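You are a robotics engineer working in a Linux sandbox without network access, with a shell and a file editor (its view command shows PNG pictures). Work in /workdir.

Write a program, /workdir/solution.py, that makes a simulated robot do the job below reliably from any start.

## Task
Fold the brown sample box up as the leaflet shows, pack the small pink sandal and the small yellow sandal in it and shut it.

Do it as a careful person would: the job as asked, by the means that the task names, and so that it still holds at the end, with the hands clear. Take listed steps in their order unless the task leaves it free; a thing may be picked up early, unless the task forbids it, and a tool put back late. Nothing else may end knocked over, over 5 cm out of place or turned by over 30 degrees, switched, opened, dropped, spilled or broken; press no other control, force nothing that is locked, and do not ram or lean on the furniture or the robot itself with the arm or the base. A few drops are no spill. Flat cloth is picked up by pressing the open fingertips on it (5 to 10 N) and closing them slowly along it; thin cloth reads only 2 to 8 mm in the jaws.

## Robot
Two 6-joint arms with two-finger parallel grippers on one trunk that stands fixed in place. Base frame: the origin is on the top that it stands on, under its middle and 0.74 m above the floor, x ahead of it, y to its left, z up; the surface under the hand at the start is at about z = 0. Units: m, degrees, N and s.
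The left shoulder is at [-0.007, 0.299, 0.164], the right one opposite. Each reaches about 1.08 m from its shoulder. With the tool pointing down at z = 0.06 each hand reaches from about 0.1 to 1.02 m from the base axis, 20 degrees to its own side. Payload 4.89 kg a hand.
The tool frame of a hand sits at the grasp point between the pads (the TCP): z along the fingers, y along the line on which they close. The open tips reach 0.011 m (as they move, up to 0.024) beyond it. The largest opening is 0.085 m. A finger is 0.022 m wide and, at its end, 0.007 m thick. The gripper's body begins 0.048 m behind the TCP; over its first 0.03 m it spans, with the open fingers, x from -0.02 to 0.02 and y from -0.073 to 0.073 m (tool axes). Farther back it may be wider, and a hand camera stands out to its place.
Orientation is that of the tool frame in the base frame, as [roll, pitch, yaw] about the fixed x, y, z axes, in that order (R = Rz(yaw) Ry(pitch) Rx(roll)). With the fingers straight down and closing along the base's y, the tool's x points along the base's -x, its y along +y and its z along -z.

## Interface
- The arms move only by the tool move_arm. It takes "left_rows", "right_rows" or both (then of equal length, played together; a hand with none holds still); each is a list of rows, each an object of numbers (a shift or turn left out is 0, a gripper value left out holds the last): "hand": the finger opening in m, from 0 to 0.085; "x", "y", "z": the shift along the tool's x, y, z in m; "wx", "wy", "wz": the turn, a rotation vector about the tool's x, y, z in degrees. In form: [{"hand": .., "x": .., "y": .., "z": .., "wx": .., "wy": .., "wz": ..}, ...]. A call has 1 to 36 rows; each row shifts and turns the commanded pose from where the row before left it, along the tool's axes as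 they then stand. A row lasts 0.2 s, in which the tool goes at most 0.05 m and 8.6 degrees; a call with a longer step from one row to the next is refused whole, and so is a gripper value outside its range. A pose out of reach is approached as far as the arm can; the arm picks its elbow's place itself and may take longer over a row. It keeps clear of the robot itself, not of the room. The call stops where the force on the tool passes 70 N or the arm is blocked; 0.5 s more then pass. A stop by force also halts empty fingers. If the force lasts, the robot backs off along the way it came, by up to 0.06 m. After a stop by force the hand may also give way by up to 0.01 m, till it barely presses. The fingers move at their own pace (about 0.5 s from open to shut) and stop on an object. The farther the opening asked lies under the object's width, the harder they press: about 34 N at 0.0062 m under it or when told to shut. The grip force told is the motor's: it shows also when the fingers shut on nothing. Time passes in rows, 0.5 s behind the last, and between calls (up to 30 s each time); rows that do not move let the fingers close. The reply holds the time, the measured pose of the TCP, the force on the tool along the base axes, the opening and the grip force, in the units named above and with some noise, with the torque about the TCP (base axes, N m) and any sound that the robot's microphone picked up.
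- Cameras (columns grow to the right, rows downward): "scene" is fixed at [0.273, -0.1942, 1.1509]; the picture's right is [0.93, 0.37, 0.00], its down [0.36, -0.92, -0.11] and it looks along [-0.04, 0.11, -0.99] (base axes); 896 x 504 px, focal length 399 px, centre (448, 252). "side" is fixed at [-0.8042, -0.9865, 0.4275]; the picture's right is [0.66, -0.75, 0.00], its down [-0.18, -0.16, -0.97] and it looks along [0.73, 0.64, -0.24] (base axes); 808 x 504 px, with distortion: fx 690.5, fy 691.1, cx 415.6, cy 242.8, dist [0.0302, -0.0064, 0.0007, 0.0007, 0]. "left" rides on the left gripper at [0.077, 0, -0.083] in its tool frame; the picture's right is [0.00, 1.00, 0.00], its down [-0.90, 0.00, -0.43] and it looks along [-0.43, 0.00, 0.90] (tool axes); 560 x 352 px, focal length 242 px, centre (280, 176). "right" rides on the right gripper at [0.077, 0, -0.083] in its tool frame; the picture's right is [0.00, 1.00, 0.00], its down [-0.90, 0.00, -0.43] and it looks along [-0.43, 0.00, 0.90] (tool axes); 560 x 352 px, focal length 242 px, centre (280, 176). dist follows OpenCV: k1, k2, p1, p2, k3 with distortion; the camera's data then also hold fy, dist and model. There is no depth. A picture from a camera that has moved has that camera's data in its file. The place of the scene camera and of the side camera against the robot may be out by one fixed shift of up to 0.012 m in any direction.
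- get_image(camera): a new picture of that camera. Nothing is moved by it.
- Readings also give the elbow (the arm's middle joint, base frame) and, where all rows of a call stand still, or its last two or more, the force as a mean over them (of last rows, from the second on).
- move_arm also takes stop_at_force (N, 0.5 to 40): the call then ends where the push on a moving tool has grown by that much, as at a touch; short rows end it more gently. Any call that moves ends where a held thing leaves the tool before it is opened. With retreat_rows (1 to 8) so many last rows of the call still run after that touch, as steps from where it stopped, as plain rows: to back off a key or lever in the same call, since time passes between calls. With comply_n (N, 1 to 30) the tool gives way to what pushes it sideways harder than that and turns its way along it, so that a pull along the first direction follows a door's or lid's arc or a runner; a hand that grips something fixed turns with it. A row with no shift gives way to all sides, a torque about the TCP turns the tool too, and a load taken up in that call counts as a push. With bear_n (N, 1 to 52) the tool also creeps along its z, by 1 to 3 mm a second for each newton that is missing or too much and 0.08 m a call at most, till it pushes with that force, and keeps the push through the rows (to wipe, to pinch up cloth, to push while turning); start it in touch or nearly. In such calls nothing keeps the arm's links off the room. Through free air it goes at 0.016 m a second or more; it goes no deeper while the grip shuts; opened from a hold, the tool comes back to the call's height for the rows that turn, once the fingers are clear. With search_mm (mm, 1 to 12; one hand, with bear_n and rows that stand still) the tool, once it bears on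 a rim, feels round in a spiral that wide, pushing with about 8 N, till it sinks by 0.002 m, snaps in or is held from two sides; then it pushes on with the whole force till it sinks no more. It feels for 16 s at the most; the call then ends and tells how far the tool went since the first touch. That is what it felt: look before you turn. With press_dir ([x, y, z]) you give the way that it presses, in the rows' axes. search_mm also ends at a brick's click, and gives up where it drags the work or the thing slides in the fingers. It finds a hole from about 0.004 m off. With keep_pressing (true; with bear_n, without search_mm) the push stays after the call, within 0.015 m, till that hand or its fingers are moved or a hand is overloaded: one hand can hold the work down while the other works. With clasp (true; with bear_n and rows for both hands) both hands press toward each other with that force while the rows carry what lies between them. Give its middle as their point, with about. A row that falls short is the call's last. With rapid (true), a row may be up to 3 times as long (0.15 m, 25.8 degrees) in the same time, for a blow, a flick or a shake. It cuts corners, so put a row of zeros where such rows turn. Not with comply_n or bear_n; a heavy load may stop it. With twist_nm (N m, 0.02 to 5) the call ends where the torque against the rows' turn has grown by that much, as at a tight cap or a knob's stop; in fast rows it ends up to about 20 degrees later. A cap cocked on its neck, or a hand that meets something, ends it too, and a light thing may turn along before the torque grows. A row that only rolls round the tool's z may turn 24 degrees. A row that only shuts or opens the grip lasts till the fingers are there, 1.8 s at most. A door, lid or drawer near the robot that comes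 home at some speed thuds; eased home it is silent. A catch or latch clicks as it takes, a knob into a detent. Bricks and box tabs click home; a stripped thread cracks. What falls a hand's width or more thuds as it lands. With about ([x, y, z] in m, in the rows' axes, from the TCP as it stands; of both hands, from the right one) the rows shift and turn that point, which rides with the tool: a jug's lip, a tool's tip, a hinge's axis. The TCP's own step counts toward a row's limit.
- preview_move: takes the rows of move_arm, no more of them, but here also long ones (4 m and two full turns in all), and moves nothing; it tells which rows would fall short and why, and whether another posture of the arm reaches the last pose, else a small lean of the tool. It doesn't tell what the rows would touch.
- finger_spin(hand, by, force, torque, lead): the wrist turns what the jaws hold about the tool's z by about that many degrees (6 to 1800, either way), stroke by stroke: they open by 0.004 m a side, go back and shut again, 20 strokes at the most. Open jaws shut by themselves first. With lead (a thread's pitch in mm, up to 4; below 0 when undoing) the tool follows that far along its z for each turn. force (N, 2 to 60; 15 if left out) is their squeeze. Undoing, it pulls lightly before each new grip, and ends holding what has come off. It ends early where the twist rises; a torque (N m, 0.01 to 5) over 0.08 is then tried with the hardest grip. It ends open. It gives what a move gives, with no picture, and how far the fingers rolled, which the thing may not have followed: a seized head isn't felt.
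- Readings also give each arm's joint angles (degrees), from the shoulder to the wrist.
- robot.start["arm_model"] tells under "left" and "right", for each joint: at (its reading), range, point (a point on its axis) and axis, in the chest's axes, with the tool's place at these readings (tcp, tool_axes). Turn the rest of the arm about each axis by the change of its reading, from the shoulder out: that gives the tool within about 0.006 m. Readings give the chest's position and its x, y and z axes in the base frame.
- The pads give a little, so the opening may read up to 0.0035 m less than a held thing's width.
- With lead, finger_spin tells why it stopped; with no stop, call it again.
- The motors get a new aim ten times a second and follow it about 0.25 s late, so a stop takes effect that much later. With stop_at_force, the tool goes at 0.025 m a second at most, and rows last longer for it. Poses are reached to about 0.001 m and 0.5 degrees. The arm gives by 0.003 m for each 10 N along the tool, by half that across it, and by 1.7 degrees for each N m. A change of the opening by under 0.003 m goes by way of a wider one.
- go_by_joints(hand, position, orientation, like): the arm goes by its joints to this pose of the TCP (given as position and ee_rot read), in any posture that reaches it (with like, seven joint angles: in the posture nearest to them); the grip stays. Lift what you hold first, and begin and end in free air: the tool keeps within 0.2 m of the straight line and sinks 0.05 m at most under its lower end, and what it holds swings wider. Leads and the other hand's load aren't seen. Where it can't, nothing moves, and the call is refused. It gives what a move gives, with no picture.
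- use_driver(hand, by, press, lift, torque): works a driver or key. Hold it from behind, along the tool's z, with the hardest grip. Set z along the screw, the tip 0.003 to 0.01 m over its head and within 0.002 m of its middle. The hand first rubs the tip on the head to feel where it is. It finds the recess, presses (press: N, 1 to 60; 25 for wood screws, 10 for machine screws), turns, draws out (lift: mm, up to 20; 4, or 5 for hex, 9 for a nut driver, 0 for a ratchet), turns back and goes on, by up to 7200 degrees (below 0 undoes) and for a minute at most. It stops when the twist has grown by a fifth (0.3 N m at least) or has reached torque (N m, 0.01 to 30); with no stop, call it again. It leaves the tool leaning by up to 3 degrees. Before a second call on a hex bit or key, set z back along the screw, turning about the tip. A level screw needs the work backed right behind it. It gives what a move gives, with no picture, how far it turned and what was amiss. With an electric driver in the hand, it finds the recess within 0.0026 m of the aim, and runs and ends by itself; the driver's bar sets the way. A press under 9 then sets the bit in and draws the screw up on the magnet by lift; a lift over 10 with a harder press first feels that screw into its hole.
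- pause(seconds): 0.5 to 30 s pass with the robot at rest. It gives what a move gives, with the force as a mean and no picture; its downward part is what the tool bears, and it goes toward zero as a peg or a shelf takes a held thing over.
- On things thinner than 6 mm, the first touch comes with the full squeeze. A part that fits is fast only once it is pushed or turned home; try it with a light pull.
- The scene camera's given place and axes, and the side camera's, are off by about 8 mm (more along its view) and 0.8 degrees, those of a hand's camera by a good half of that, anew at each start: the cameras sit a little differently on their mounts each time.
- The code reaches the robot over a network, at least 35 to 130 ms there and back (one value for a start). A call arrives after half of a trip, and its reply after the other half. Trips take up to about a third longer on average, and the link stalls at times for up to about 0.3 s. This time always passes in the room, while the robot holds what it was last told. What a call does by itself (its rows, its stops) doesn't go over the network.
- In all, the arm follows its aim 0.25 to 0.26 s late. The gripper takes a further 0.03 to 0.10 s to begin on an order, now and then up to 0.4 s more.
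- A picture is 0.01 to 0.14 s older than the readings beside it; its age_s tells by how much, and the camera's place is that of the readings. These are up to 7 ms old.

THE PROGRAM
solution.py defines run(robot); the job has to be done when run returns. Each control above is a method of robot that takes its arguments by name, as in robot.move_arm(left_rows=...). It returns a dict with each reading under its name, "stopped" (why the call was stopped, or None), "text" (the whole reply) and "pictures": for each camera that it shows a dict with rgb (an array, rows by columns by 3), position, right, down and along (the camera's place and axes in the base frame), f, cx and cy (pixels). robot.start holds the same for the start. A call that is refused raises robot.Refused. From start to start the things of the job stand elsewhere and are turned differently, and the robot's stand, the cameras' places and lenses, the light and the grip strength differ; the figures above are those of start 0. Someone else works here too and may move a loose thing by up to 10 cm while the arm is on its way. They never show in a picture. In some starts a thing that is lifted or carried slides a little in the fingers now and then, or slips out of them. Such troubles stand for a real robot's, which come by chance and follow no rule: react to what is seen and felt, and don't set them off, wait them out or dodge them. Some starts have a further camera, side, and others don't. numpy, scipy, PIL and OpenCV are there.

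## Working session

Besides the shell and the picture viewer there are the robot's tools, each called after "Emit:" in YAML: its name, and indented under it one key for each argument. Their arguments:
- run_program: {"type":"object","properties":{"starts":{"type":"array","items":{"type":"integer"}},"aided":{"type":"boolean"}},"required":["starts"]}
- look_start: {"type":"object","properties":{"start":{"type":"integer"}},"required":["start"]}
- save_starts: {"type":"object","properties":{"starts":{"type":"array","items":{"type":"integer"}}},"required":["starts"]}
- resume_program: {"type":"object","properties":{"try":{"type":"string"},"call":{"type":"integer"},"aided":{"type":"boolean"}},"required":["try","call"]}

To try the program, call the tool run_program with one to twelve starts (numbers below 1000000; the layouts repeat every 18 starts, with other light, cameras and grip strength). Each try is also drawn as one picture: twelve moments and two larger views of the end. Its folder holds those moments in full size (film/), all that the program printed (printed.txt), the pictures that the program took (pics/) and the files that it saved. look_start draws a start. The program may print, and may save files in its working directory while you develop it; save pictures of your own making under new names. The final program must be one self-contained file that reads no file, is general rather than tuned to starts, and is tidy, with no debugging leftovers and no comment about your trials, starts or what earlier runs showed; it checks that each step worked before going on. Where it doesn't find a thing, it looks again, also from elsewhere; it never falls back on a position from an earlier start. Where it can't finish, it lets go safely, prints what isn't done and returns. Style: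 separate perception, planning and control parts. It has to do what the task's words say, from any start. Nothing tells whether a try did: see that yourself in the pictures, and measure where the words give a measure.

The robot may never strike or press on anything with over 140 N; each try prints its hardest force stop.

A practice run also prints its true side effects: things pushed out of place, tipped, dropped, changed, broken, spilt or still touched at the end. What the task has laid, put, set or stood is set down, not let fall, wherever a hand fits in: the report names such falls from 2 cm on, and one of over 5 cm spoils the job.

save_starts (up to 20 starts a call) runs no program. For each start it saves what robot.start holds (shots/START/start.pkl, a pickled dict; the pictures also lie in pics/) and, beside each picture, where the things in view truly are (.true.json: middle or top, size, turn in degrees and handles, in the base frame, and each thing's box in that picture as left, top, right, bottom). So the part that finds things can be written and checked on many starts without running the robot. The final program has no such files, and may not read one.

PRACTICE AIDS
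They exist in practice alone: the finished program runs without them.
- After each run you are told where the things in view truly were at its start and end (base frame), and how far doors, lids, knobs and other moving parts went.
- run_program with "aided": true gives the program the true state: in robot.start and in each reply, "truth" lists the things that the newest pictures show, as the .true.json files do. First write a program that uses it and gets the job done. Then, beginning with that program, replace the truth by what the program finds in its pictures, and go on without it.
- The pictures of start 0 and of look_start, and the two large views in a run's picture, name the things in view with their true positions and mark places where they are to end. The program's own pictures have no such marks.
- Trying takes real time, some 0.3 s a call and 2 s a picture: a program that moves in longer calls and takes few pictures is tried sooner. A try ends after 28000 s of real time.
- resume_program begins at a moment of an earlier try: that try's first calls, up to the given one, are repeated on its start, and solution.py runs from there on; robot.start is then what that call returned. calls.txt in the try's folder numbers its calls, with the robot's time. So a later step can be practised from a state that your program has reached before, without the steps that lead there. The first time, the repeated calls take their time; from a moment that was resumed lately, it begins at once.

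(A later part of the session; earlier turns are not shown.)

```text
truly, parts that move: brown sample box left front ear turns from 90 (shut) to 0 (open) degrees: -0 at the start, -78.9 to 160.2 on the way, 89.6 at the end; brown sample box left lid wing turns from 90 (shut) to 0 (open) degrees: 0 at the start, 0 to 172 on the way, 90 at the end; brown sample box left back ear turns from 90 (shut) to 0 (open) degrees: 0 at the start, -78.8 to 159.8 on the way, 89.5 at the end; brown sample box left side turns from 90 (shut) to 0 (open) degrees: 0 at the start, 0 to 161.5 on the way, 89.6 at the end; brown sample box front wall turns from 90 (shut) to 0 (open) degrees: -0 at the start, -6.4 to 90.5 on the way, 89.6 at the end; brown sample box back wall turns from 90 (shut) to 0 (open) degrees: -0 at the start, -4.7 to 90.5 on the way, 87.9 at the end; brown sample box wall top turns from 90 (shut) to 0 (open) degrees: -0 at the start, -0.5 to 81.4 on the way, 80.9 at the end; brown sample box right side turns from 90 (shut) to 0 (open) degrees: -0 at the start, -0 to 162.1 on the way, 88.8 at the end
The box is folded, packed and shut.

start 71: the program ran to its end; ended at 648 s after 382 calls; force stops 0; side effects: none; picture: runs/102_start71/film.png
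truly, at the start (base frame, m): brown sample box middle [0.21, -0.27, 0.002], turned 178.0 degrees; small pink sandal middle [0.059, 0.162, 0.015], turned 145.0 degrees; brown sample box inside top [0.21, -0.272, 0.003], turned 178.0 degrees; small yellow sandal middle [0.156, 0.005, 0.015], turned 15.0 degrees; brown sample box left lid wing middle [0.322, -0.504, 0.002], turned to 0.0 degrees (shut 90.0, open 0.0); folded teal t-shirt middle [0.467, -0.724, 0.029], turned -89.0 degrees; folded teal t-shirt middle [0.484, -0.719, 0.009], turned -91.0 degrees; brown sample box left back ear middle [0.337, -0.387, 0.002], turned to 0.0 degrees (shut 90.0, open 0.0); grey t-shirt middle [0.43, -0.019, 0.047]; brown sample box lid middle [0.203, -0.496, 0.002], turned to 0.0 degrees (shut 90.0, open 0.0); brown sample box lid flap middle [0.199, -0.602, 0.002], turned to 0.0 degrees (shut 90.0, open 0.0); box leaflet middle [0.636, -0.298, 0.133], turned -93.0 degrees; brown sample box left front ear middle [0.345, -0.162, 0.002], turned to -0.0 degrees (shut 90.0, open 0.0); brown sample box back wall middle [0.207, -0.386, 0.002], turned to -0.0 degrees (shut 90.0, open 0.0); brown sample box left side middle [0.341, -0.275, 0.002], turned to 0.0 degrees (shut 90.0, open 0.0); brown sample box inner wall middle [0.217, -0.09, 0.002], turned to -0.0 degrees (shut 90.0, open 0.0)
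truly, at the end (base frame, m): brown sample box middle [0.193, -0.129, 0.002], turned -143.0 degrees; small pink sandal middle [0.221, -0.109, 0.018], turned 125.0 degrees; brown sample box inside top [0.194, -0.131, 0.003], turned -143.0 degrees; small yellow sandal middle [0.167, -0.148, 0.018], turned 127.0 degrees; brown sample box wall top middle [0.142, -0.063, 0.06], turned to 82.7 degrees (shut 90.0, open 0.0); brown sample box lid middle [0.197, -0.135, 0.058], turned to 93.1 degrees (shut 90.0, open 0.0); brown sample box back wall middle [0.246, -0.199, 0.031], turned to 87.9 degrees (shut 90.0, open 0.0); brown sample box front wall middle [0.14, -0.06, 0.031], turned to 89.6 degrees (shut 90.0, open 0.0); brown sample box inner wall middle [0.144, -0.066, 0.032], turned to 96.6 degrees (shut 90.0, open 0.0); brown sample box left back ear middle [0.3, -0.152, 0.03], turned to 89.5 degrees (shut 90.0, open 0.0); brown sample box lid flap middle [0.147, -0.069, 0.032], turned to 86.7 degrees (shut 90.0, open 0.0); brown sample box left front ear middle [0.199, -0.019, 0.03], turned to 89.6 degrees (shut 90.0, open 0.0); brown sample box left lid wing middle [0.272, -0.074, 0.035], turned to 90.1 degrees (shut 90.0, open 0.0); brown sample box left side middle [0.273, -0.068, 0.031], turned to 90.4 degrees (shut 90.0, open 0.0); brown sample box right front ear middle [0.084, -0.107, 0.031], turned to 89.6 degrees (shut 90.0, open 0.0); brown sample box right lid wing middle [0.119, -0.191, 0.035], turned to 92.3 degrees (shut 90.0, open 0.0)
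truly, parts that move: brown sample box left lid wing turns from 90 (shut) to 0 (open) degrees: 0 at the start, 0 to 172 on the way, 90.1 at the end; brown sample box left back ear turns from 90 (shut) to 0 (open) degrees: 0 at the start, -78.8 to 159.3 on the way, 89.5 at the end; brown sample box lid turns from 90 (shut) to 0 (open) degrees: 0 at the start, -0.6 to 93.1 on the way, 93.1 at the end; brown sample box lid flap turns from 90 (shut) to 0 (open) degrees: 0 at the start, -0.1 to 123.5 on the way, 86.7 at the end; brown sample box left front ear turns from 90 (shut) to 0 (open) degrees: -0 at the start, -78.8 to 160.5 on the way, 89.6 at the end; brown sample box back wall turns from 90 (shut) to 0 (open) degrees: -0 at the start, -3.9 to 90.5 on the way, 87.9 at the end; brown sample box left side turns from 90 (shut) to 0 (open) degrees: 0 at the start, 0 to 161.8 on the way, 90.4 at the end; brown sample box inner wall turns from 90 (shut) to 0 (open) degrees: -0 at the start, -0 to 125.8 on the way, 96.6 at the end
The box is folded, packed and shut.

start 72: the program ran to its end; ended at 633 s after 378 calls; force stops 0; side effects: none; picture: runs/102_start72/film.png
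truly, at the start (base frame, m): brown sample box middle [0.153, -0.208, 0.002], turned -178.0 degrees; small pink sandal middle [0.058, 0.243, 0.015], turned 25.0 degrees; brown sample box inside top [0.153, -0.21, 0.003], turned -178.0 degrees; small yellow sandal middle [0.193, 0.066, 0.015], turned -149.0 degrees; grey t-shirt middle [0.43, -0.019, 0.047]; folded teal t-shirt middle [0.467, -0.724, 0.029], turned -89.0 degrees; box leaflet middle [0.609, -0.33, 0.133], turned -93.0 degrees; folded teal t-shirt middle [0.484, -0.719, 0.009], turned -91.0 degrees; brown sample box left lid wing middle [0.28, -0.434, 0.002], turned to 0.0 degrees (shut 90.0, open 0.0); brown sample box left front ear middle [0.28, -0.092, 0.002], turned to -0.0 degrees (shut 90.0, open 0.0); jewel stud middle [0.438, 0.234, 0.022], turned 0.0 degrees; brown sample box left back ear middle [0.287, -0.317, 0.002], turned to 0.0 degrees (shut 90.0, open 0.0); brown sample box lid flap middle [0.164, -0.54, 0.002], turned to 0.0 degrees (shut 90.0, open 0.0); brown sample box lid middle [0.16, -0.435, 0.002], turned to 0.0 degrees (shut 90.0, open 0.0); brown sample box left side middle [0.284, -0.204, 0.002], turned to 0.0 degrees (shut 90.0, open 0.0); low glitter strap middle [0.524, 0.302, 0.025], turned 0.0 degrees
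truly, at the end (base frame, m): brown sample box middle [0.193, -0.13, 0.002], turned -143.0 degrees; brown sample box inside top [0.194, -0.131, 0.003], turned -143.0 degrees; small yellow sandal middle [0.167, -0.15, 0.018], turned 127.0 degrees; brown sample box wall top middle [0.142, -0.063, 0.06], turned to 79.7 degrees (shut 90.0, open 0.0); brown sample box lid middle [0.197, -0.135, 0.057], turned to 93.4 degrees (shut 90.0, open 0.0); brown sample box back wall middle [0.245, -0.2, 0.031], turned to 88.1 degrees (shut 90.0, open 0.0); brown sample box front wall middle [0.14, -0.061, 0.031], turned to 89.6 degrees (shut 90.0, open 0.0); brown sample box inner wall middle [0.144, -0.066, 0.032], turned to 99.5 degrees (shut 90.0, open 0.0); brown sample box left back ear middle [0.3, -0.152, 0.03], turned to 91.6 degrees (shut 90.0, open 0.0); brown sample box lid flap middle [0.147, -0.07, 0.031], turned to 86.5 degrees (shut 90.0, open 0.0); brown sample box left front ear middle [0.2, -0.02, 0.03], turned to 89.6 degrees (shut 90.0, open 0.0); brown sample box left lid wing middle [0.272, -0.075, 0.035], turned to 90.2 degrees (shut 90.0, open 0.0); brown sample box left side middle [0.273, -0.069, 0.031], turned to 90.4 degrees (shut 90.0, open 0.0); brown sample box right side middle [0.111, -0.191, 0.031], turned to 89.5 degrees (shut 90.0, open 0.0); grey t-shirt middle [0.43, -0.019, 0.047]; bent shank middle [0.257, 0.212, 0.035], turned 0.0 degrees
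truly, parts that move: brown sample box left lid wing turns from 90 (shut) to 0 (open) degrees: 0 at the start, 0 to 172 on the way, 90.2 at the end; brown sample box left front ear turns from 90 (shut) to 0 (open) degrees: -0 at the start, -78.9 to 160.9 on the way, 89.6 at the end; brown sample box left back ear turns from 90 (shut) to 0 (open) degrees: 0 at the start, -78.8 to 160.1 on the way, 91.6 at the end; brown sample box lid flap turns from 90 (shut) to 0 (open) degrees: 0 at the start, -0.2 to 123.4 on the way, 86.5 at the end; brown sample box lid turns from 90 (shut) to 0 (open) degrees: 0 at the start, -0.8 to 93.4 on the way, 93.4 at the end; brown sample box left side turns from 90 (shut) to 0 (open) degrees: 0 at the start, 0 to 161.7 on the way, 90.4 at the end; brown sample box front wall turns from 90 (shut) to 0 (open) degrees: -0 at the start, -3.3 to 90.5 on the way, 89.6 at the end; brown sample box wall top turns from 90 (shut) to 0 (open) degrees: -0 at the start, -0.6 to 80.8 on the way, 79.7 at the end
The box is folded, packed and shut.

start 73: the program ran to its end; ended at 965 s after 550 calls; force stops 1, the hardest at 74 N; side effects: none; picture: runs/102_start73/film.png
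truly, at the start (base frame, m): brown sample box middle [0.108, -0.205, 0.002], turned 173.0 degrees; small pink sandal middle [0.107, 0.219, 0.015], turned 37.0 degrees; brown sample box inside top [0.108, -0.207, 0.003], turned 173.0 degrees; small yellow sandal middle [0.143, 0.078, 0.015], turned -32.0 degrees; grey t-shirt middle [0.43, 0.031, 0.047]; folded teal t-shirt middle [0.467, -0.674, 0.029], turned -89.0 degrees; folded teal t-shirt middle [0.484, -0.669, 0.009], turned -91.0 degrees; box leaflet middle [0.63, -0.261, 0.133], turned -90.0 degrees; brown sample box left front ear middle [0.251, -0.109, 0.002], turned to -0.0 degrees (shut 90.0, open 0.0); jewel stud middle [0.438, 0.284, 0.022], turned 0.0 degrees; bent shank middle [0.257, 0.262, 0.035], turned 0.0 degrees; brown sample box left side middle [0.238, -0.221, 0.002], turned to 0.0 degrees (shut 90.0, open 0.0); tall silver strap middle [0.47, 0.352, 0.034], turned 0.0 degrees; low glitter strap middle [0.524, 0.352, 0.025], turned 0.0 degrees; brown sample box inner wall middle [0.129, -0.027, 0.002], turned to -0.0 degrees (shut 90.0, open 0.0); brown sample box wall top middle [0.126, -0.058, 0.002], turned to -0.0 degrees (shut 90.0, open 0.0)
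truly, at the end (base frame, m): brown sample box middle [0.193, -0.132, 0.002], turned -143.0 degrees; small pink sandal middle [0.107, 0.219, 0.015], turned 37.0 degrees; brown sample box inside top [0.194, -0.133, 0.003], turned -143.0 degrees; small yellow sandal middle [0.18, 0.17, 0.015], turned 0.0 degrees; brown sample box left lid wing middle [0.385, -0.226, 0.102], turned to 90.0 degrees (shut 90.0, open 0.0); brown sample box wall top middle [0.142, -0.065, 0.06], turned to 82.1 degrees (shut 90.0, open 0.0); brown sample box inner wall middle [0.145, -0.068, 0.032], turned to 97.1 degrees (shut 90.0, open 0.0); brown sample box front wall middle [0.14, -0.063, 0.031], turned to 89.6 degrees (shut 90.0, open 0.0); brown sample box lid flap middle [0.351, -0.343, 0.153], turned to 63.4 degrees (shut 90.0, open 0.0); brown sample box right front ear middle [0.084, -0.109, 0.031], turned to 89.6 degrees (shut 90.0, open 0.0); brown sample box left front ear middle [0.2, -0.022, 0.03], turned to 89.6 degrees (shut 90.0, open 0.0); brown sample box lid middle [0.313, -0.293, 0.082], turned to -0.5 degrees (shut 90.0, open 0.0); brown sample box right side middle [0.111, -0.193, 0.031], turned to 88.8 degrees (shut 90.0, open 0.0); brown sample box left side middle [0.274, -0.071, 0.031], turned to 90.4 degrees (shut 90.0, open 0.0); brown sample box right back ear middle [0.184, -0.241, 0.031], turned to 92.2 degrees (shut 90.0, open 0.0); brown sample box left back ear middle [0.299, -0.154, 0.03], turned to 92.5 degrees (shut 90.0, open 0.0)
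truly, parts that move: brown sample box left front ear turns from 90 (shut) to 0 (open) degrees: -0 at the start, -78.8 to 160.5 on the way, 89.6 at the end; brown sample box left side turns from 90 (shut) to 0 (open) degrees: 0 at the start, 0 to 161.9 on the way, 90.4 at the end; brown sample box inner wall turns from 90 (shut) to 0 (open) degrees: -0 at the start, -0 to 128.4 on the way, 97.1 at the end; brown sample box wall top turns from 90 (shut) to 0 (open) degrees: -0 at the start, -0.5 to 82.6 on the way, 82.1 at the end; brown sample box front wall turns from 90 (shut) to 0 (open) degrees: -0 at the start, -6.1 to 90.5 on the way, 89.6 at the end; brown sample box back wall turns from 90 (shut) to 0 (open) degrees: -0 at the start, -7.8 to 90.5 on the way, 35.4 at the end; brown sample box right side turns from 90 (shut) to 0 (open) degrees: 0 at the start, 0 to 162.2 on the way, 88.8 at the end; brown sample box right front ear turns from 90 (shut) to 0 (open) degrees: -0 at the start, -78.8 to 161.4 on the way, 89.6 at the end
Trouble with the step 'roll the front wall in': the left hand was stopped (stopped in row 9 (left hand): the force on the tool passed its limit at 74 N (the readings are from after the stop); the commanded pose is now the measured one)
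Trouble with the step 'pack the pink sandal': no free path for the hands
Trouble with the step 'pack the pink sandal': no free path for the hands
Trouble with the step 'pack the pink sandal': no free path for the hands
Trouble with the step 'pack the pink sandal': no free path for the hands
Trouble with the step 'pack the pink sandal': no free path for the hands
Trouble with the step 'pack the pink sandal': no free path for the hands
Trouble with the step 'pack the pink sandal': no free path for the hands
Trouble with the step 'pack the pink sandal': no free path for the hands
Not done: pack the pink sandal, and the steps after it.

start 76: the program ran to its end; ended at 636 s after 364 calls; force stops 0; side effects: none; picture: runs/102_start76/film.png
truly, at the start (base frame, m): brown sample box middle [0.184, -0.26, 0.002], turned 173.0 degrees; small pink sandal middle [0.038, 0.195, 0.015], turned 5.0 degrees; brown sample box inside top [0.184, -0.262, 0.003], turned 173.0 degrees; small yellow sandal middle [0.106, 0.099, 0.015], turned -174.0 degrees; grey t-shirt middle [0.43, -0.019, 0.047]; folded teal t-shirt middle [0.467, -0.724, 0.029], turned -89.0 degrees; folded teal t-shirt middle [0.484, -0.719, 0.009], turned -91.0 degrees; box leaflet middle [0.626, -0.286, 0.133], turned -88.0 degrees; brown sample box left lid wing middle [0.274, -0.503, 0.002], turned to 0.0 degrees (shut 90.0, open 0.0); brown sample box left front ear middle [0.327, -0.165, 0.002], turned to -0.0 degrees (shut 90.0, open 0.0); jewel stud middle [0.438, 0.234, 0.022], turned 0.0 degrees; brown sample box left back ear middle [0.3, -0.388, 0.002], turned to 0.0 degrees (shut 90.0, open 0.0); blue t-shirt middle [0.125, -0.739, 0.047]; low glitter strap middle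 [0.524, 0.302, 0.025], turned 0.0 degrees; tall silver strap middle [0.47, 0.302, 0.034], turned 0.0 degrees; brown sample box lid flap middle [0.143, -0.59, 0.002], turned to 0.0 degrees (shut 90.0, open 0.0)
truly, at the end (base frame, m): brown sample box middle [0.189, -0.133, 0.002], turned -144.0 degrees; brown sample box inside top [0.19, -0.134, 0.003], turned -144.0 degrees; small yellow sandal middle [0.151, 0.139, 0.015], turned 0.0 degrees; brown sample box left lid wing middle [0.38, -0.23, 0.103], turned to 90.1 degrees (shut 90.0, open 0.0); brown sample box wall top middle [0.14, -0.065, 0.06], turned to 80.9 degrees (shut 90.0, open 0.0); brown sample box inner wall middle [0.142, -0.068, 0.032], turned to 98.3 degrees (shut 90.0, open 0.0); brown sample box front wall middle [0.138, -0.063, 0.031], turned to 89.6 degrees (shut 90.0, open 0.0); brown sample box lid flap middle [0.345, -0.346, 0.153], turned to 61.4 degrees (shut 90.0, open 0.0); brown sample box right front ear middle [0.081, -0.108, 0.031], turned to 89.6 degrees (shut 90.0, open 0.0); brown sample box left front ear middle [0.198, -0.023, 0.031], turned to 89.6 degrees (shut 90.0, open 0.0); brown sample box lid middle [0.308, -0.295, 0.082], turned to -0.5 degrees (shut 90.0, open 0.0); brown sample box right side middle [0.107, -0.193, 0.031], turned to 88.8 degrees (shut 90.0, open 0.0); brown sample box left side middle [0.271, -0.073, 0.031], turned to 89.9 degrees (shut 90.0, open 0.0); brown sample box right back ear middle [0.179, -0.242, 0.031], turned to 92.5 degrees (shut 90.0, open 0.0); brown sample box left back ear middle [0.296, -0.156, 0.031], turned to 93.4 degrees (shut 90.0, open 0.0); brown sample box back wall middle [0.254, -0.222, 0.018], turned to 35.5 degrees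 (shut 90.0, open 0.0)
truly, parts that move: brown sample box left lid wing turns from 90 (shut) to 0 (open) degrees: 0 at the start, 0 to 172 on the way, 90.1 at the end; brown sample box left front ear turns from 90 (shut) to 0 (open) degrees: -0 at the start, -78.8 to 160.5 on the way, 89.6 at the end; brown sample box left back ear turns from 90 (shut) to 0 (open) degrees: 0 at the start, -78.8 to 160.1 on the way, 93.4 at the end; brown sample box lid flap turns from 90 (shut) to 0 (open) degrees: 0 at the start, -0.2 to 120 on the way, 61.4 at the end; brown sample box front wall turns from 90 (shut) to 0 (open) degrees: -0 at the start, -3.7 to 90.5 on the way, 89.6 at the end; brown sample box left side turns from 90 (shut) to 0 (open) degrees: 0 at the start, 0 to 161.8 on the way, 89.9 at the end; brown sample box wall top turns from 90 (shut) to 0 (open) degrees: -0 at the start, -0.6 to 81.6 on the way, 80.9 at the end; brown sample box back wall turns from 90 (shut) to 0 (open) degrees: -0 at the start, -4.6 to 90.5 on the way, 35.5 at the end
Trouble with the step 'pack the pink sandal': no free path for the hands
Trouble with the step 'pack the pink sandal': no free path for the hands
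Trouble with the step 'pack the pink sandal': no free path for the hands
Trouble with the step 'pack the pink sandal': no free path for the hands
Trouble with the step 'pack the pink sandal': no free path for the hands
Trouble with the step 'pack the pink sandal': no free path for the hands
Trouble with the step 'pack the pink sandal': no free path for the hands
Trouble with the step 'pack the pink sandal': no free path for the hands
Not done: pack the pink sandal, and the steps after it.

start 77: the program ran to its end; ended at 664 s after 400 calls; force stops 0; side effects: none; picture: runs/102_start77/film.png
truly, at the start (base frame, m): brown sample box middle [0.233, -0.234, 0.002], turned 167.0 degrees; small pink sandal middle [0.068, 0.202, 0.015], turned -75.0 degrees; brown sample box inside top [0.232, -0.236, 0.003], turned 167.0 degrees; small yellow sandal middle [0.203, 0.069, 0.015], turned -21.0 degrees; grey t-shirt middle [0.429, -0.019, 0.047]; box leaflet middle [0.607, -0.296, 0.133], turned -91.0 degrees; brown sample box left back ear middle [0.335, -0.373, 0.002], turned to 0.4 degrees (shut 90.0, open 0.0); brown sample box left front ear middle [0.385, -0.153, 0.002], turned to -0.0 degrees (shut 90.0, open 0.0); brown sample box left lid wing middle [0.299, -0.485, 0.002], turned to 0.0 degrees (shut 90.0, open 0.0); brown sample box inner wall middle [0.272, -0.059, 0.004], turned to 0.7 degrees (shut 90.0, open 0.0); brown sample box left side middle [0.36, -0.263, 0.002], turned to 0.0 degrees (shut 90.0, open 0.0); brown sample box wall top middle [0.265, -0.09, 0.003], turned to 0.8 degrees (shut 90.0, open 0.0); brown sample box front wall middle [0.258, -0.121, 0.002], turned to 0.9 degrees (shut 90.0, open 0.0);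 folded teal t-shirt middle [0.467, -0.724, 0.029], turned -89.0 degrees; folded teal t-shirt middle [0.484, -0.719, 0.009], turned -91.0 degrees; jewel stud middle [0.438, 0.234, 0.022], turned 0.0 degrees
truly, at the end (base frame, m): brown sample box middle [0.189, -0.129, 0.002], turned -143.0 degrees; small pink sandal middle [0.217, -0.112, 0.018], turned 125.0 degrees; brown sample box inside top [0.19, -0.131, 0.003], turned -143.0 degrees; small yellow sandal middle [0.165, -0.152, 0.018], turned -54.0 degrees; brown sample box wall top middle [0.139, -0.062, 0.06], turned to 80.5 degrees (shut 90.0, open 0.0); brown sample box lid middle [0.193, -0.135, 0.058], turned to 93.3 degrees (shut 90.0, open 0.0); brown sample box back wall middle [0.241, -0.2, 0.031], turned to 87.9 degrees (shut 90.0, open 0.0); brown sample box front wall middle [0.137, -0.06, 0.031], turned to 89.6 degrees (shut 90.0, open 0.0); brown sample box inner wall middle [0.141, -0.066, 0.032], turned to 98.7 degrees (shut 90.0, open 0.0); brown sample box lid flap middle [0.144, -0.069, 0.031], turned to 86.6 degrees (shut 90.0, open 0.0); brown sample box left back ear middle [0.297, -0.153, 0.031], turned to 89.5 degrees (shut 90.0, open 0.0); brown sample box left front ear middle [0.197, -0.019, 0.031], turned to 89.6 degrees (shut 90.0, open 0.0); brown sample box left lid wing middle [0.269, -0.075, 0.035], turned to 90.2 degrees (shut 90.0, open 0.0); brown sample box right back ear middle [0.181, -0.239, 0.031], turned to 89.8 degrees (shut 90.0, open 0.0); brown sample box left side middle [0.271, -0.069, 0.031], turned to 89.8 degrees (shut 90.0, open 0.0); brown sample box right front ear middle [0.081, -0.106, 0.031], turned to 89.6 degrees (shut 90.0, open 0.0)
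truly, parts that move: brown sample box left back ear turns from 90 (shut) to 0 (open) degrees: 0.4 at the start, -78.8 to 160.8 on the way, 89.5 at the end; brown sample box left front ear turns from 90 (shut) to 0 (open) degrees: -0 at the start, -78.8 to 160.4 on the way, 89.6 at the end; brown sample box left lid wing turns from 90 (shut) to 0 (open) degrees: 0 at the start, 0 to 172 on the way, 90.2 at the end; brown sample box inner wall turns from 90 (shut) to 0 (open) degrees: 0.7 at the start, 0.1 to 130 on the way, 98.7 at the end; brown sample box left side turns from 90 (shut) to 0 (open) degrees: 0 at the start, 0 to 161.7 on the way, 89.8 at the end; brown sample box wall top turns from 90 (shut) to 0 (open) degrees: 0.8 at the start, -0.5 to 80.9 on the way, 80.5 at the end; brown sample box front wall turns from 90 (shut) to 0 (open) degrees: 0.9 at the start, -5.6 to 90.5 on the way, 89.6 at the end; brown sample box back wall turns from 90 (shut) to 0 (open) degrees: 0 at the start, -4.1 to 90.5 on the way, 87.9 at the end
Trouble with the step 'pull the blank clear': the left hand was stopped (stopped in row 12 (left hand): the force on the tool changed by as much as was asked; the commanded pose now lies on the row's line, as far along as the tool got)
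The box is folded, packed and shut.

start 83: the program ran to its end; ended at 642 s after 378 calls; force stops 0; side effects: none; picture: runs/102_start83/film.png
truly, at the start (base frame, m): brown sample box middle [0.179, -0.223, 0.002], turned -166.0 degrees; small pink sandal middle [0.042, 0.202, 0.015], turned -178.0 degrees; brown sample box inside top [0.18, -0.225, 0.003], turned -166.0 degrees; small yellow sandal middle [0.196, 0.082, 0.015], turned 2.0 degrees; grey t-shirt middle [0.43, -0.019, 0.047]; brown sample box left front ear middle [0.28, -0.083, 0.002], turned to -0.0 degrees (shut 90.0, open 0.0); box leaflet middle [0.596, -0.331, 0.133], turned -88.0 degrees; brown sample box left side middle [0.306, -0.192, 0.002], turned to 0.0 degrees (shut 90.0, open 0.0); brown sample box left lid wing middle [0.35, -0.418, 0.002], turned to 0.0 degrees (shut 90.0, open 0.0); brown sample box left back ear middle [0.333, -0.302, 0.002], turned to 0.0 degrees (shut 90.0, open 0.0); brown sample box lid middle [0.233, -0.443, 0.002], turned to 0.0 degrees (shut 90.0, open 0.0); jewel stud middle [0.438, 0.234, 0.022], turned 0.0 degrees; brown sample box lid flap middle [0.258, -0.546, 0.002], turned to 0.0 degrees (shut 90.0, open 0.0); brown sample box back wall middle [0.207, -0.336, 0.002], turned to -0.0 degrees (shut 90.0, open 0.0); bent shank middle [0.257, 0.212, 0.035], turned 0.0 degrees; brown sample box front wall middle [0.152, -0.111, 0.002], turned to -0.0 degrees (shut 90.0, open 0.0)
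truly, at the end (base frame, m): brown sample box middle [0.188, -0.13, 0.002], turned -143.0 degrees; small pink sandal middle [0.216, -0.111, 0.018], turned 126.0 degrees; brown sample box inside top [0.189, -0.131, 0.003], turned -143.0 degrees; small yellow sandal middle [0.161, -0.15, 0.018], turned -52.0 degrees; brown sample box wall top middle [0.138, -0.063, 0.06], turned to 83.4 degrees (shut 90.0, open 0.0); brown sample box lid middle [0.192, -0.136, 0.057], turned to 93.5 degrees (shut 90.0, open 0.0); brown sample box back wall middle [0.241, -0.2, 0.031], turned to 87.9 degrees (shut 90.0, open 0.0); brown sample box front wall middle [0.136, -0.061, 0.031], turned to 89.6 degrees (shut 90.0, open 0.0); brown sample box inner wall middle [0.14, -0.066, 0.032], turned to 95.9 degrees (shut 90.0, open 0.0); brown sample box left back ear middle [0.296, -0.154, 0.03], turned to 89.6 degrees (shut 90.0, open 0.0); brown sample box lid flap middle [0.143, -0.07, 0.031], turned to 86.3 degrees (shut 90.0, open 0.0); brown sample box left front ear middle [0.196, -0.02, 0.03], turned to 89.6 degrees (shut 90.0, open 0.0); brown sample box left lid wing middle [0.268, -0.075, 0.035], turned to 90.4 degrees (shut 90.0, open 0.0); brown sample box right back ear middle [0.18, -0.24, 0.031], turned to 89.7 degrees (shut 90.0, open 0.0); brown sample box left side middle [0.269, -0.069, 0.031], turned to 90.6 degrees (shut 90.0, open 0.0); brown sample box right front ear middle [0.08, -0.107, 0.031], turned to 89.6 degrees (shut 90.0, open 0.0)
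truly, parts that move: brown sample box left front ear turns from 90 (shut) to 0 (open) degrees: -0 at the start, -78.8 to 161 on the way, 89.6 at the end; brown sample box left side turns from 90 (shut) to 0 (open) degrees: 0 at the start, 0 to 161.6 on the way, 90.6 at the end; brown sample box left lid wing turns from 90 (shut) to 0 (open) degrees: 0 at the start, 0 to 172 on the way, 90.4 at the end; brown sample box left back ear turns from 90 (shut) to 0 (open) degrees: 0 at the start, -78.9 to 159.7 on the way, 89.6 at the end; brown sample box lid turns from 90 (shut) to 0 (open) degrees: 0 at the start, -1.1 to 93.5 on the way, 93.5 at the end; brown sample box lid flap turns from 90 (shut) to 0 (open) degrees: 0 at the start, -0.1 to 121 on the way, 86.3 at the end; brown sample box back wall turns from 90 (shut) to 0 (open) degrees: -0 at the start, -4.6 to 90.5 on the way, 87.9 at the end; brown sample box front wall turns from 90 (shut) to 0 (open) degrees: -0 at the start, -4.7 to 90.5 on the way, 89.6 at the end
Trouble with the step 'fold the left side up': the jaws missed the yellow sandal or lost it
The box is folded, packed and shut.

start 85: the program ran to its end; ended at 659 s after 387 calls; force stops 0; side effects: none; picture: runs/102_start85/film.png
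truly, at the start (base frame, m): brown sample box middle [0.231, -0.195, 0.002], turned -179.0 degrees; small pink sandal middle [0.104, 0.17, 0.015], turned -73.0 degrees; brown sample box inside top [0.231, -0.197, 0.004], turned -179.0 degrees; small yellow sandal middle [0.133, 0.05, 0.015], turned 0.0 degrees; brown sample box left lid wing middle [0.354, -0.424, 0.002], turned to -0.0 degrees (shut 90.0, open 0.0); box leaflet middle [0.627, -0.297, 0.133], turned -85.0 degrees; grey t-shirt middle [0.43, -0.019, 0.048]; brown sample box left back ear middle [0.363, -0.306, 0.002], turned to 0.2 degrees (shut 90.0, open 0.0); brown sample box lid middle [0.234, -0.422, 0.002], turned to 0.1 degrees (shut 90.0, open 0.0); brown sample box lid flap middle [0.235, -0.528, 0.002], turned to -0.0 degrees (shut 90.0, open 0.0); brown sample box back wall middle [0.232, -0.311, 0.002], turned to 0.2 degrees (shut 90.0, open 0.0); brown sample box left side middle [0.362, -0.194, 0.002], turned to 0.0 degrees (shut 90.0, open 0.0); brown sample box left front ear middle [0.36, -0.081, 0.003], turned to 0.4 degrees (shut 90.0, open 0.0); folded teal t-shirt middle [0.467, -0.724, 0.029], turned -89.0 degrees; folded teal t-shirt middle [0.484, -0.719, 0.009], turned -91.0 degrees; jewel stud middle [0.438, 0.234, 0.022], turned 0.0 degrees
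truly, at the end (base frame, m): brown sample box middle [0.195, -0.134, 0.002], turned -143.0 degrees; small pink sandal middle [0.223, -0.11, 0.018], turned 128.0 degrees; brown sample box inside top [0.196, -0.135, 0.003], turned -143.0 degrees; small yellow sandal middle [0.171, -0.156, 0.018], turned 127.0 degrees; brown sample box wall top middle [0.145, -0.067, 0.06], turned to 80.8 degrees (shut 90.0, open 0.0); brown sample box lid middle [0.2, -0.139, 0.057], turned to 93.6 degrees (shut 90.0, open 0.0); brown sample box back wall middle [0.248, -0.204, 0.031], turned to 87.9 degrees (shut 90.0, open 0.0); brown sample box front wall middle [0.143, -0.065, 0.031], turned to 89.6 degrees (shut 90.0, open 0.0); brown sample box inner wall middle [0.147, -0.07, 0.032], turned to 98.4 degrees (shut 90.0, open 0.0); brown sample box left back ear middle [0.303, -0.157, 0.031], turned to 89.5 degrees (shut 90.0, open 0.0); brown sample box lid flap middle [0.15, -0.074, 0.031], turned to 86.3 degrees (shut 90.0, open 0.0); brown sample box left front ear middle [0.203, -0.024, 0.031], turned to 89.6 degrees (shut 90.0, open 0.0); brown sample box left lid wing middle [0.275, -0.078, 0.035], turned to 90.0 degrees (shut 90.0, open 0.0); brown sample box right back ear middle [0.188, -0.244, 0.031], turned to 89.8 degrees (shut 90.0, open 0.0); brown sample box right front ear middle [0.087, -0.111, 0.031], turned to 89.6 degrees (shut 90.0, open 0.0); brown sample box left side middle [0.276, -0.072, 0.031], turned to 89.9 degrees (shut 90.0, open 0.0)
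truly, parts that move: brown sample box left lid wing turns from 90 (shut) to 0 (open) degrees: -0 at the start, -0 to 172 on the way, 90 at the end; brown sample box left back ear turns from 90 (shut) to 0 (open) degrees: 0.2 at the start, -78.8 to 160.2 on the way, 89.5 at the end; brown sample box lid turns from 90 (shut) to 0 (open) degrees: 0.1 at the start, -0.7 to 93.6 on the way, 93.6 at the end; brown sample box lid flap turns from 90 (shut) to 0 (open) degrees: -0 at the start, -0.1 to 121.3 on the way, 86.3 at the end; brown sample box back wall turns from 90 (shut) to 0 (open) degrees: 0.2 at the start, -1.6 to 90.5 on the way, 87.9 at the end; brown sample box left side turns from 90 (shut) to 0 (open) degrees: 0 at the start, 0 to 161.7 on the way, 89.9 at the end; brown sample box left front ear turns from 90 (shut) to 0 (open) degrees: 0.4 at the start, -78.8 to 160.7 on the way, 89.6 at the end; brown sample box right lid wing turns from 90 (shut) to 0 (open) degrees: 0 at the start, 0 to 172 on the way, 92.2 at the end
The box is folded, packed and shut.

start 92: the program ran to its end; ended at 667 s after 395 calls; force stops 0; side effects: none; picture: runs/102_start92/film.png
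truly, at the start (base frame, m): brown sample box middle [0.231, -0.219, 0.002], turned -142.0 degrees; small pink sandal middle [0.132, 0.197, 0.015], turned 99.0 degrees; brown sample box inside top [0.232, -0.221, 0.003], turned -142.0 degrees; small yellow sandal middle [0.154, 0.043, 0.015], turned -4.0 degrees; grey t-shirt middle [0.43, -0.019, 0.047]; brown sample box lid flap middle [0.434, -0.482, 0.002], turned to 0.0 degrees (shut 90.0, open 0.0); box leaflet middle [0.614, -0.329, 0.133], turned -86.0 degrees; folded teal t-shirt middle [0.467, -0.724, 0.029], turned -89.0 degrees; folded teal t-shirt middle [0.484, -0.719, 0.009], turned -91.0 degrees; brown sample box lid middle [0.37, -0.398, 0.002], turned to 0.0 degrees (shut 90.0, open 0.0); brown sample box left lid wing middle [0.466, -0.328, 0.002], turned to 0.0 degrees (shut 90.0, open 0.0); brown sample box right lid wing middle [0.277, -0.474, 0.002], turned to 0.0 degrees (shut 90.0, open 0.0); brown sample box left side middle [0.334, -0.139, 0.002], turned to 0.0 degrees (shut 90.0, open 0.0); brown sample box left back ear middle [0.403, -0.228, 0.002], turned to 0.0 degrees (shut 90.0, open 0.0); jewel stud middle [0.438, 0.234, 0.022], turned 0.0 degrees; brown sample box back wall middle [0.302, -0.311, 0.002], turned to -0.0 degrees (shut 90.0, open 0.0)
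truly, at the end (base frame, m): brown sample box middle [0.19, -0.131, 0.002], turned -143.0 degrees; small pink sandal middle [0.164, -0.156, 0.018], turned -53.0 degrees; brown sample box inside top [0.191, -0.132, 0.003], turned -143.0 degrees; small yellow sandal middle [0.218, -0.111, 0.018], turned 127.0 degrees; brown sample box wall top middle [0.14, -0.064, 0.06], turned to 81.3 degrees (shut 90.0, open 0.0); brown sample box lid middle [0.194, -0.136, 0.057], turned to 93.8 degrees (shut 90.0, open 0.0); brown sample box back wall middle [0.243, -0.201, 0.031], turned to 87.9 degrees (shut 90.0, open 0.0); brown sample box front wall middle [0.138, -0.061, 0.031], turned to 89.6 degrees (shut 90.0, open 0.0); brown sample box inner wall middle [0.142, -0.067, 0.032], turned to 97.9 degrees (shut 90.0, open 0.0); brown sample box left back ear middle [0.298, -0.154, 0.031], turned to 89.5 degrees (shut 90.0, open 0.0); brown sample box lid flap middle [0.145, -0.071, 0.03], turned to 86.0 degrees (shut 90.0, open 0.0); brown sample box left front ear middle [0.197, -0.021, 0.031], turned to 89.6 degrees (shut 90.0, open 0.0); brown sample box left lid wing middle [0.27, -0.076, 0.034], turned to 90.0 degrees (shut 90.0, open 0.0); brown sample box right back ear middle [0.182, -0.241, 0.031], turned to 89.8 degrees (shut 90.0, open 0.0); brown sample box left side middle [0.271, -0.07, 0.031], turned to 90.0 degrees (shut 90.0, open 0.0); brown sample box right front ear middle [0.082, -0.108, 0.031], turned to 89.6 degrees (shut 90.0, open 0.0)
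truly, parts that move: brown sample box lid flap turns from 90 (shut) to 0 (open) degrees: 0 at the start, -0.1 to 123.9 on the way, 86 at the end; brown sample box lid turns from 90 (shut) to 0 (open) degrees: 0 at the start, -1.2 to 93.8 on the way, 93.8 at the end; brown sample box left lid wing turns from 90 (shut) to 0 (open) degrees: 0 at the start, 0 to 172 on the way, 90 at the end; brown sample box right lid wing turns from 90 (shut) to 0 (open) degrees: 0 at the start, 0 to 172 on the way, 92.3 at the end; brown sample box left side turns from 90 (shut) to 0 (open) degrees: 0 at the start, 0 to 161.5 on the way, 90 at the end; brown sample box left back ear turns from 90 (shut) to 0 (open) degrees: 0 at the start, -78.8 to 160.7 on the way, 89.5 at the end; brown sample box back wall turns from 90 (shut) to 0 (open) degrees: -0 at the start, -4.7 to 90.5 on the way, 87.9 at the end; brown sample box front wall turns from 90 (shut) to 0 (open) degrees: -0 at the start, -5.9 to 90.5 on the way, 89.6 at the end
The box is folded, packed and shut.

start 132: the program ran to its end; ended at 739 s after 481 calls; force stops 4, the hardest at 70 N; side effects: none; picture: runs/102_start132/film.png
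truly, at the start (base frame, m): brown sample box middle [0.142, -0.188, 0.002], turned -92.0 degrees; small pink sandal middle [0.073, 0.209, 0.015], turned -63.0 degrees; brown sample box inside top [0.144, -0.188, 0.003], turned -92.0 degrees; small yellow sandal middle [0.262, 0.076, 0.015], turned -1.0 degrees; grey t-shirt middle [0.43, -0.019, 0.048]; box leaflet middle [0.627, -0.326, 0.133], turned -95.0 degrees; low glitter strap middle [0.524, 0.302, 0.025], turned 0.0 degrees; jewel stud middle [0.438, 0.234, 0.022], turned 0.0 degrees; tall silver strap middle [0.47, 0.302, 0.034], turned 0.0 degrees; brown sample box right lid wing middle [0.368, -0.315, 0.003], turned to -0.0 degrees (shut 90.0, open 0.0); folded teal t-shirt middle [0.467, -0.724, 0.029], turned -89.0 degrees; brown sample box left lid wing middle [0.376, -0.075, 0.003], turned to 0.0 degrees (shut 90.0, open 0.0); padded heel pin middle [0.498, 0.386, 0.033], turned 0.0 degrees; brown sample box right back ear middle [0.25, -0.322, 0.002], turned to 0.0 degrees (shut 90.0, open 0.0); folded teal t-shirt middle [0.484, -0.719, 0.009], turned -91.0 degrees; brown sample box lid flap middle [0.474, -0.198, 0.005], turned to -0.0 degrees (shut 90.0, open 0.0)
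truly, at the end (base frame, m): brown sample box middle [0.19, -0.13, 0.002], turned -144.0 degrees; small pink sandal middle [0.218, -0.107, 0.018], turned 125.0 degrees; brown sample box inside top [0.191, -0.131, 0.003], turned -144.0 degrees; small yellow sandal middle [0.165, -0.151, 0.018], turned 126.0 degrees; brown sample box wall top middle [0.141, -0.062, 0.06], turned to 82.8 degrees (shut 90.0, open 0.0); brown sample box lid middle [0.194, -0.135, 0.057], turned to 93.9 degrees (shut 90.0, open 0.0); brown sample box back wall middle [0.242, -0.2, 0.031], turned to 87.9 degrees (shut 90.0, open 0.0); brown sample box front wall middle [0.139, -0.059, 0.031], turned to 89.6 degrees (shut 90.0, open 0.0); brown sample box inner wall middle [0.143, -0.065, 0.032], turned to 96.4 degrees (shut 90.0, open 0.0); brown sample box left back ear middle [0.297, -0.154, 0.031], turned to 89.5 degrees (shut 90.0, open 0.0); brown sample box lid flap middle [0.146, -0.069, 0.03], turned to 86.0 degrees (shut 90.0, open 0.0); brown sample box left front ear middle [0.199, -0.02, 0.031], turned to 89.6 degrees (shut 90.0, open 0.0); brown sample box left lid wing middle [0.27, -0.076, 0.034], turned to 90.9 degrees (shut 90.0, open 0.0); brown sample box right back ear middle [0.181, -0.239, 0.031], turned to 89.7 degrees (shut 90.0, open 0.0); brown sample box left side middle [0.272, -0.07, 0.031], turned to 90.0 degrees (shut 90.0, open 0.0); brown sample box right front ear middle [0.082, -0.105, 0.031], turned to 89.6 degrees (shut 90.0, open 0.0)
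truly, parts that move: brown sample box right lid wing turns from 90 (shut) to 0 (open) degrees: -0 at the start, -0 to 172 on the way, 91.8 at the end; brown sample box left lid wing turns from 90 (shut) to 0 (open) degrees: 0 at the start, 0 to 172 on the way, 90.9 at the end; brown sample box right back ear turns from 90 (shut) to 0 (open) degrees: 0 at the start, -78.8 to 159 on the way, 89.7 at the end; brown sample box lid flap turns from 90 (shut) to 0 (open) degrees: -0 at the start, -0.2 to 123.3 on the way, 86 at the end; brown sample box front wall turns from 90 (shut) to 0 (open) degrees: -0 at the start, -5.6 to 90.6 on the way, 89.6 at the end; brown sample box left side turns from 90 (shut) to 0 (open) degrees: -0 at the start, -0 to 161.9 on the way, 90 at the end; brown sample box wall top turns from 90 (shut) to 0 (open) degrees: 0 at the start, -0.5 to 82.8 on the way, 82.8 at the end; brown sample box back wall turns from 90 (shut) to 0 (open) degrees: 0.5 at the start, -3.5 to 90.5 on the way, 87.9 at the end
Trouble with the step 'pull the blank clear': the pink sandal isn't where it was
The box is folded, packed and shut.
```

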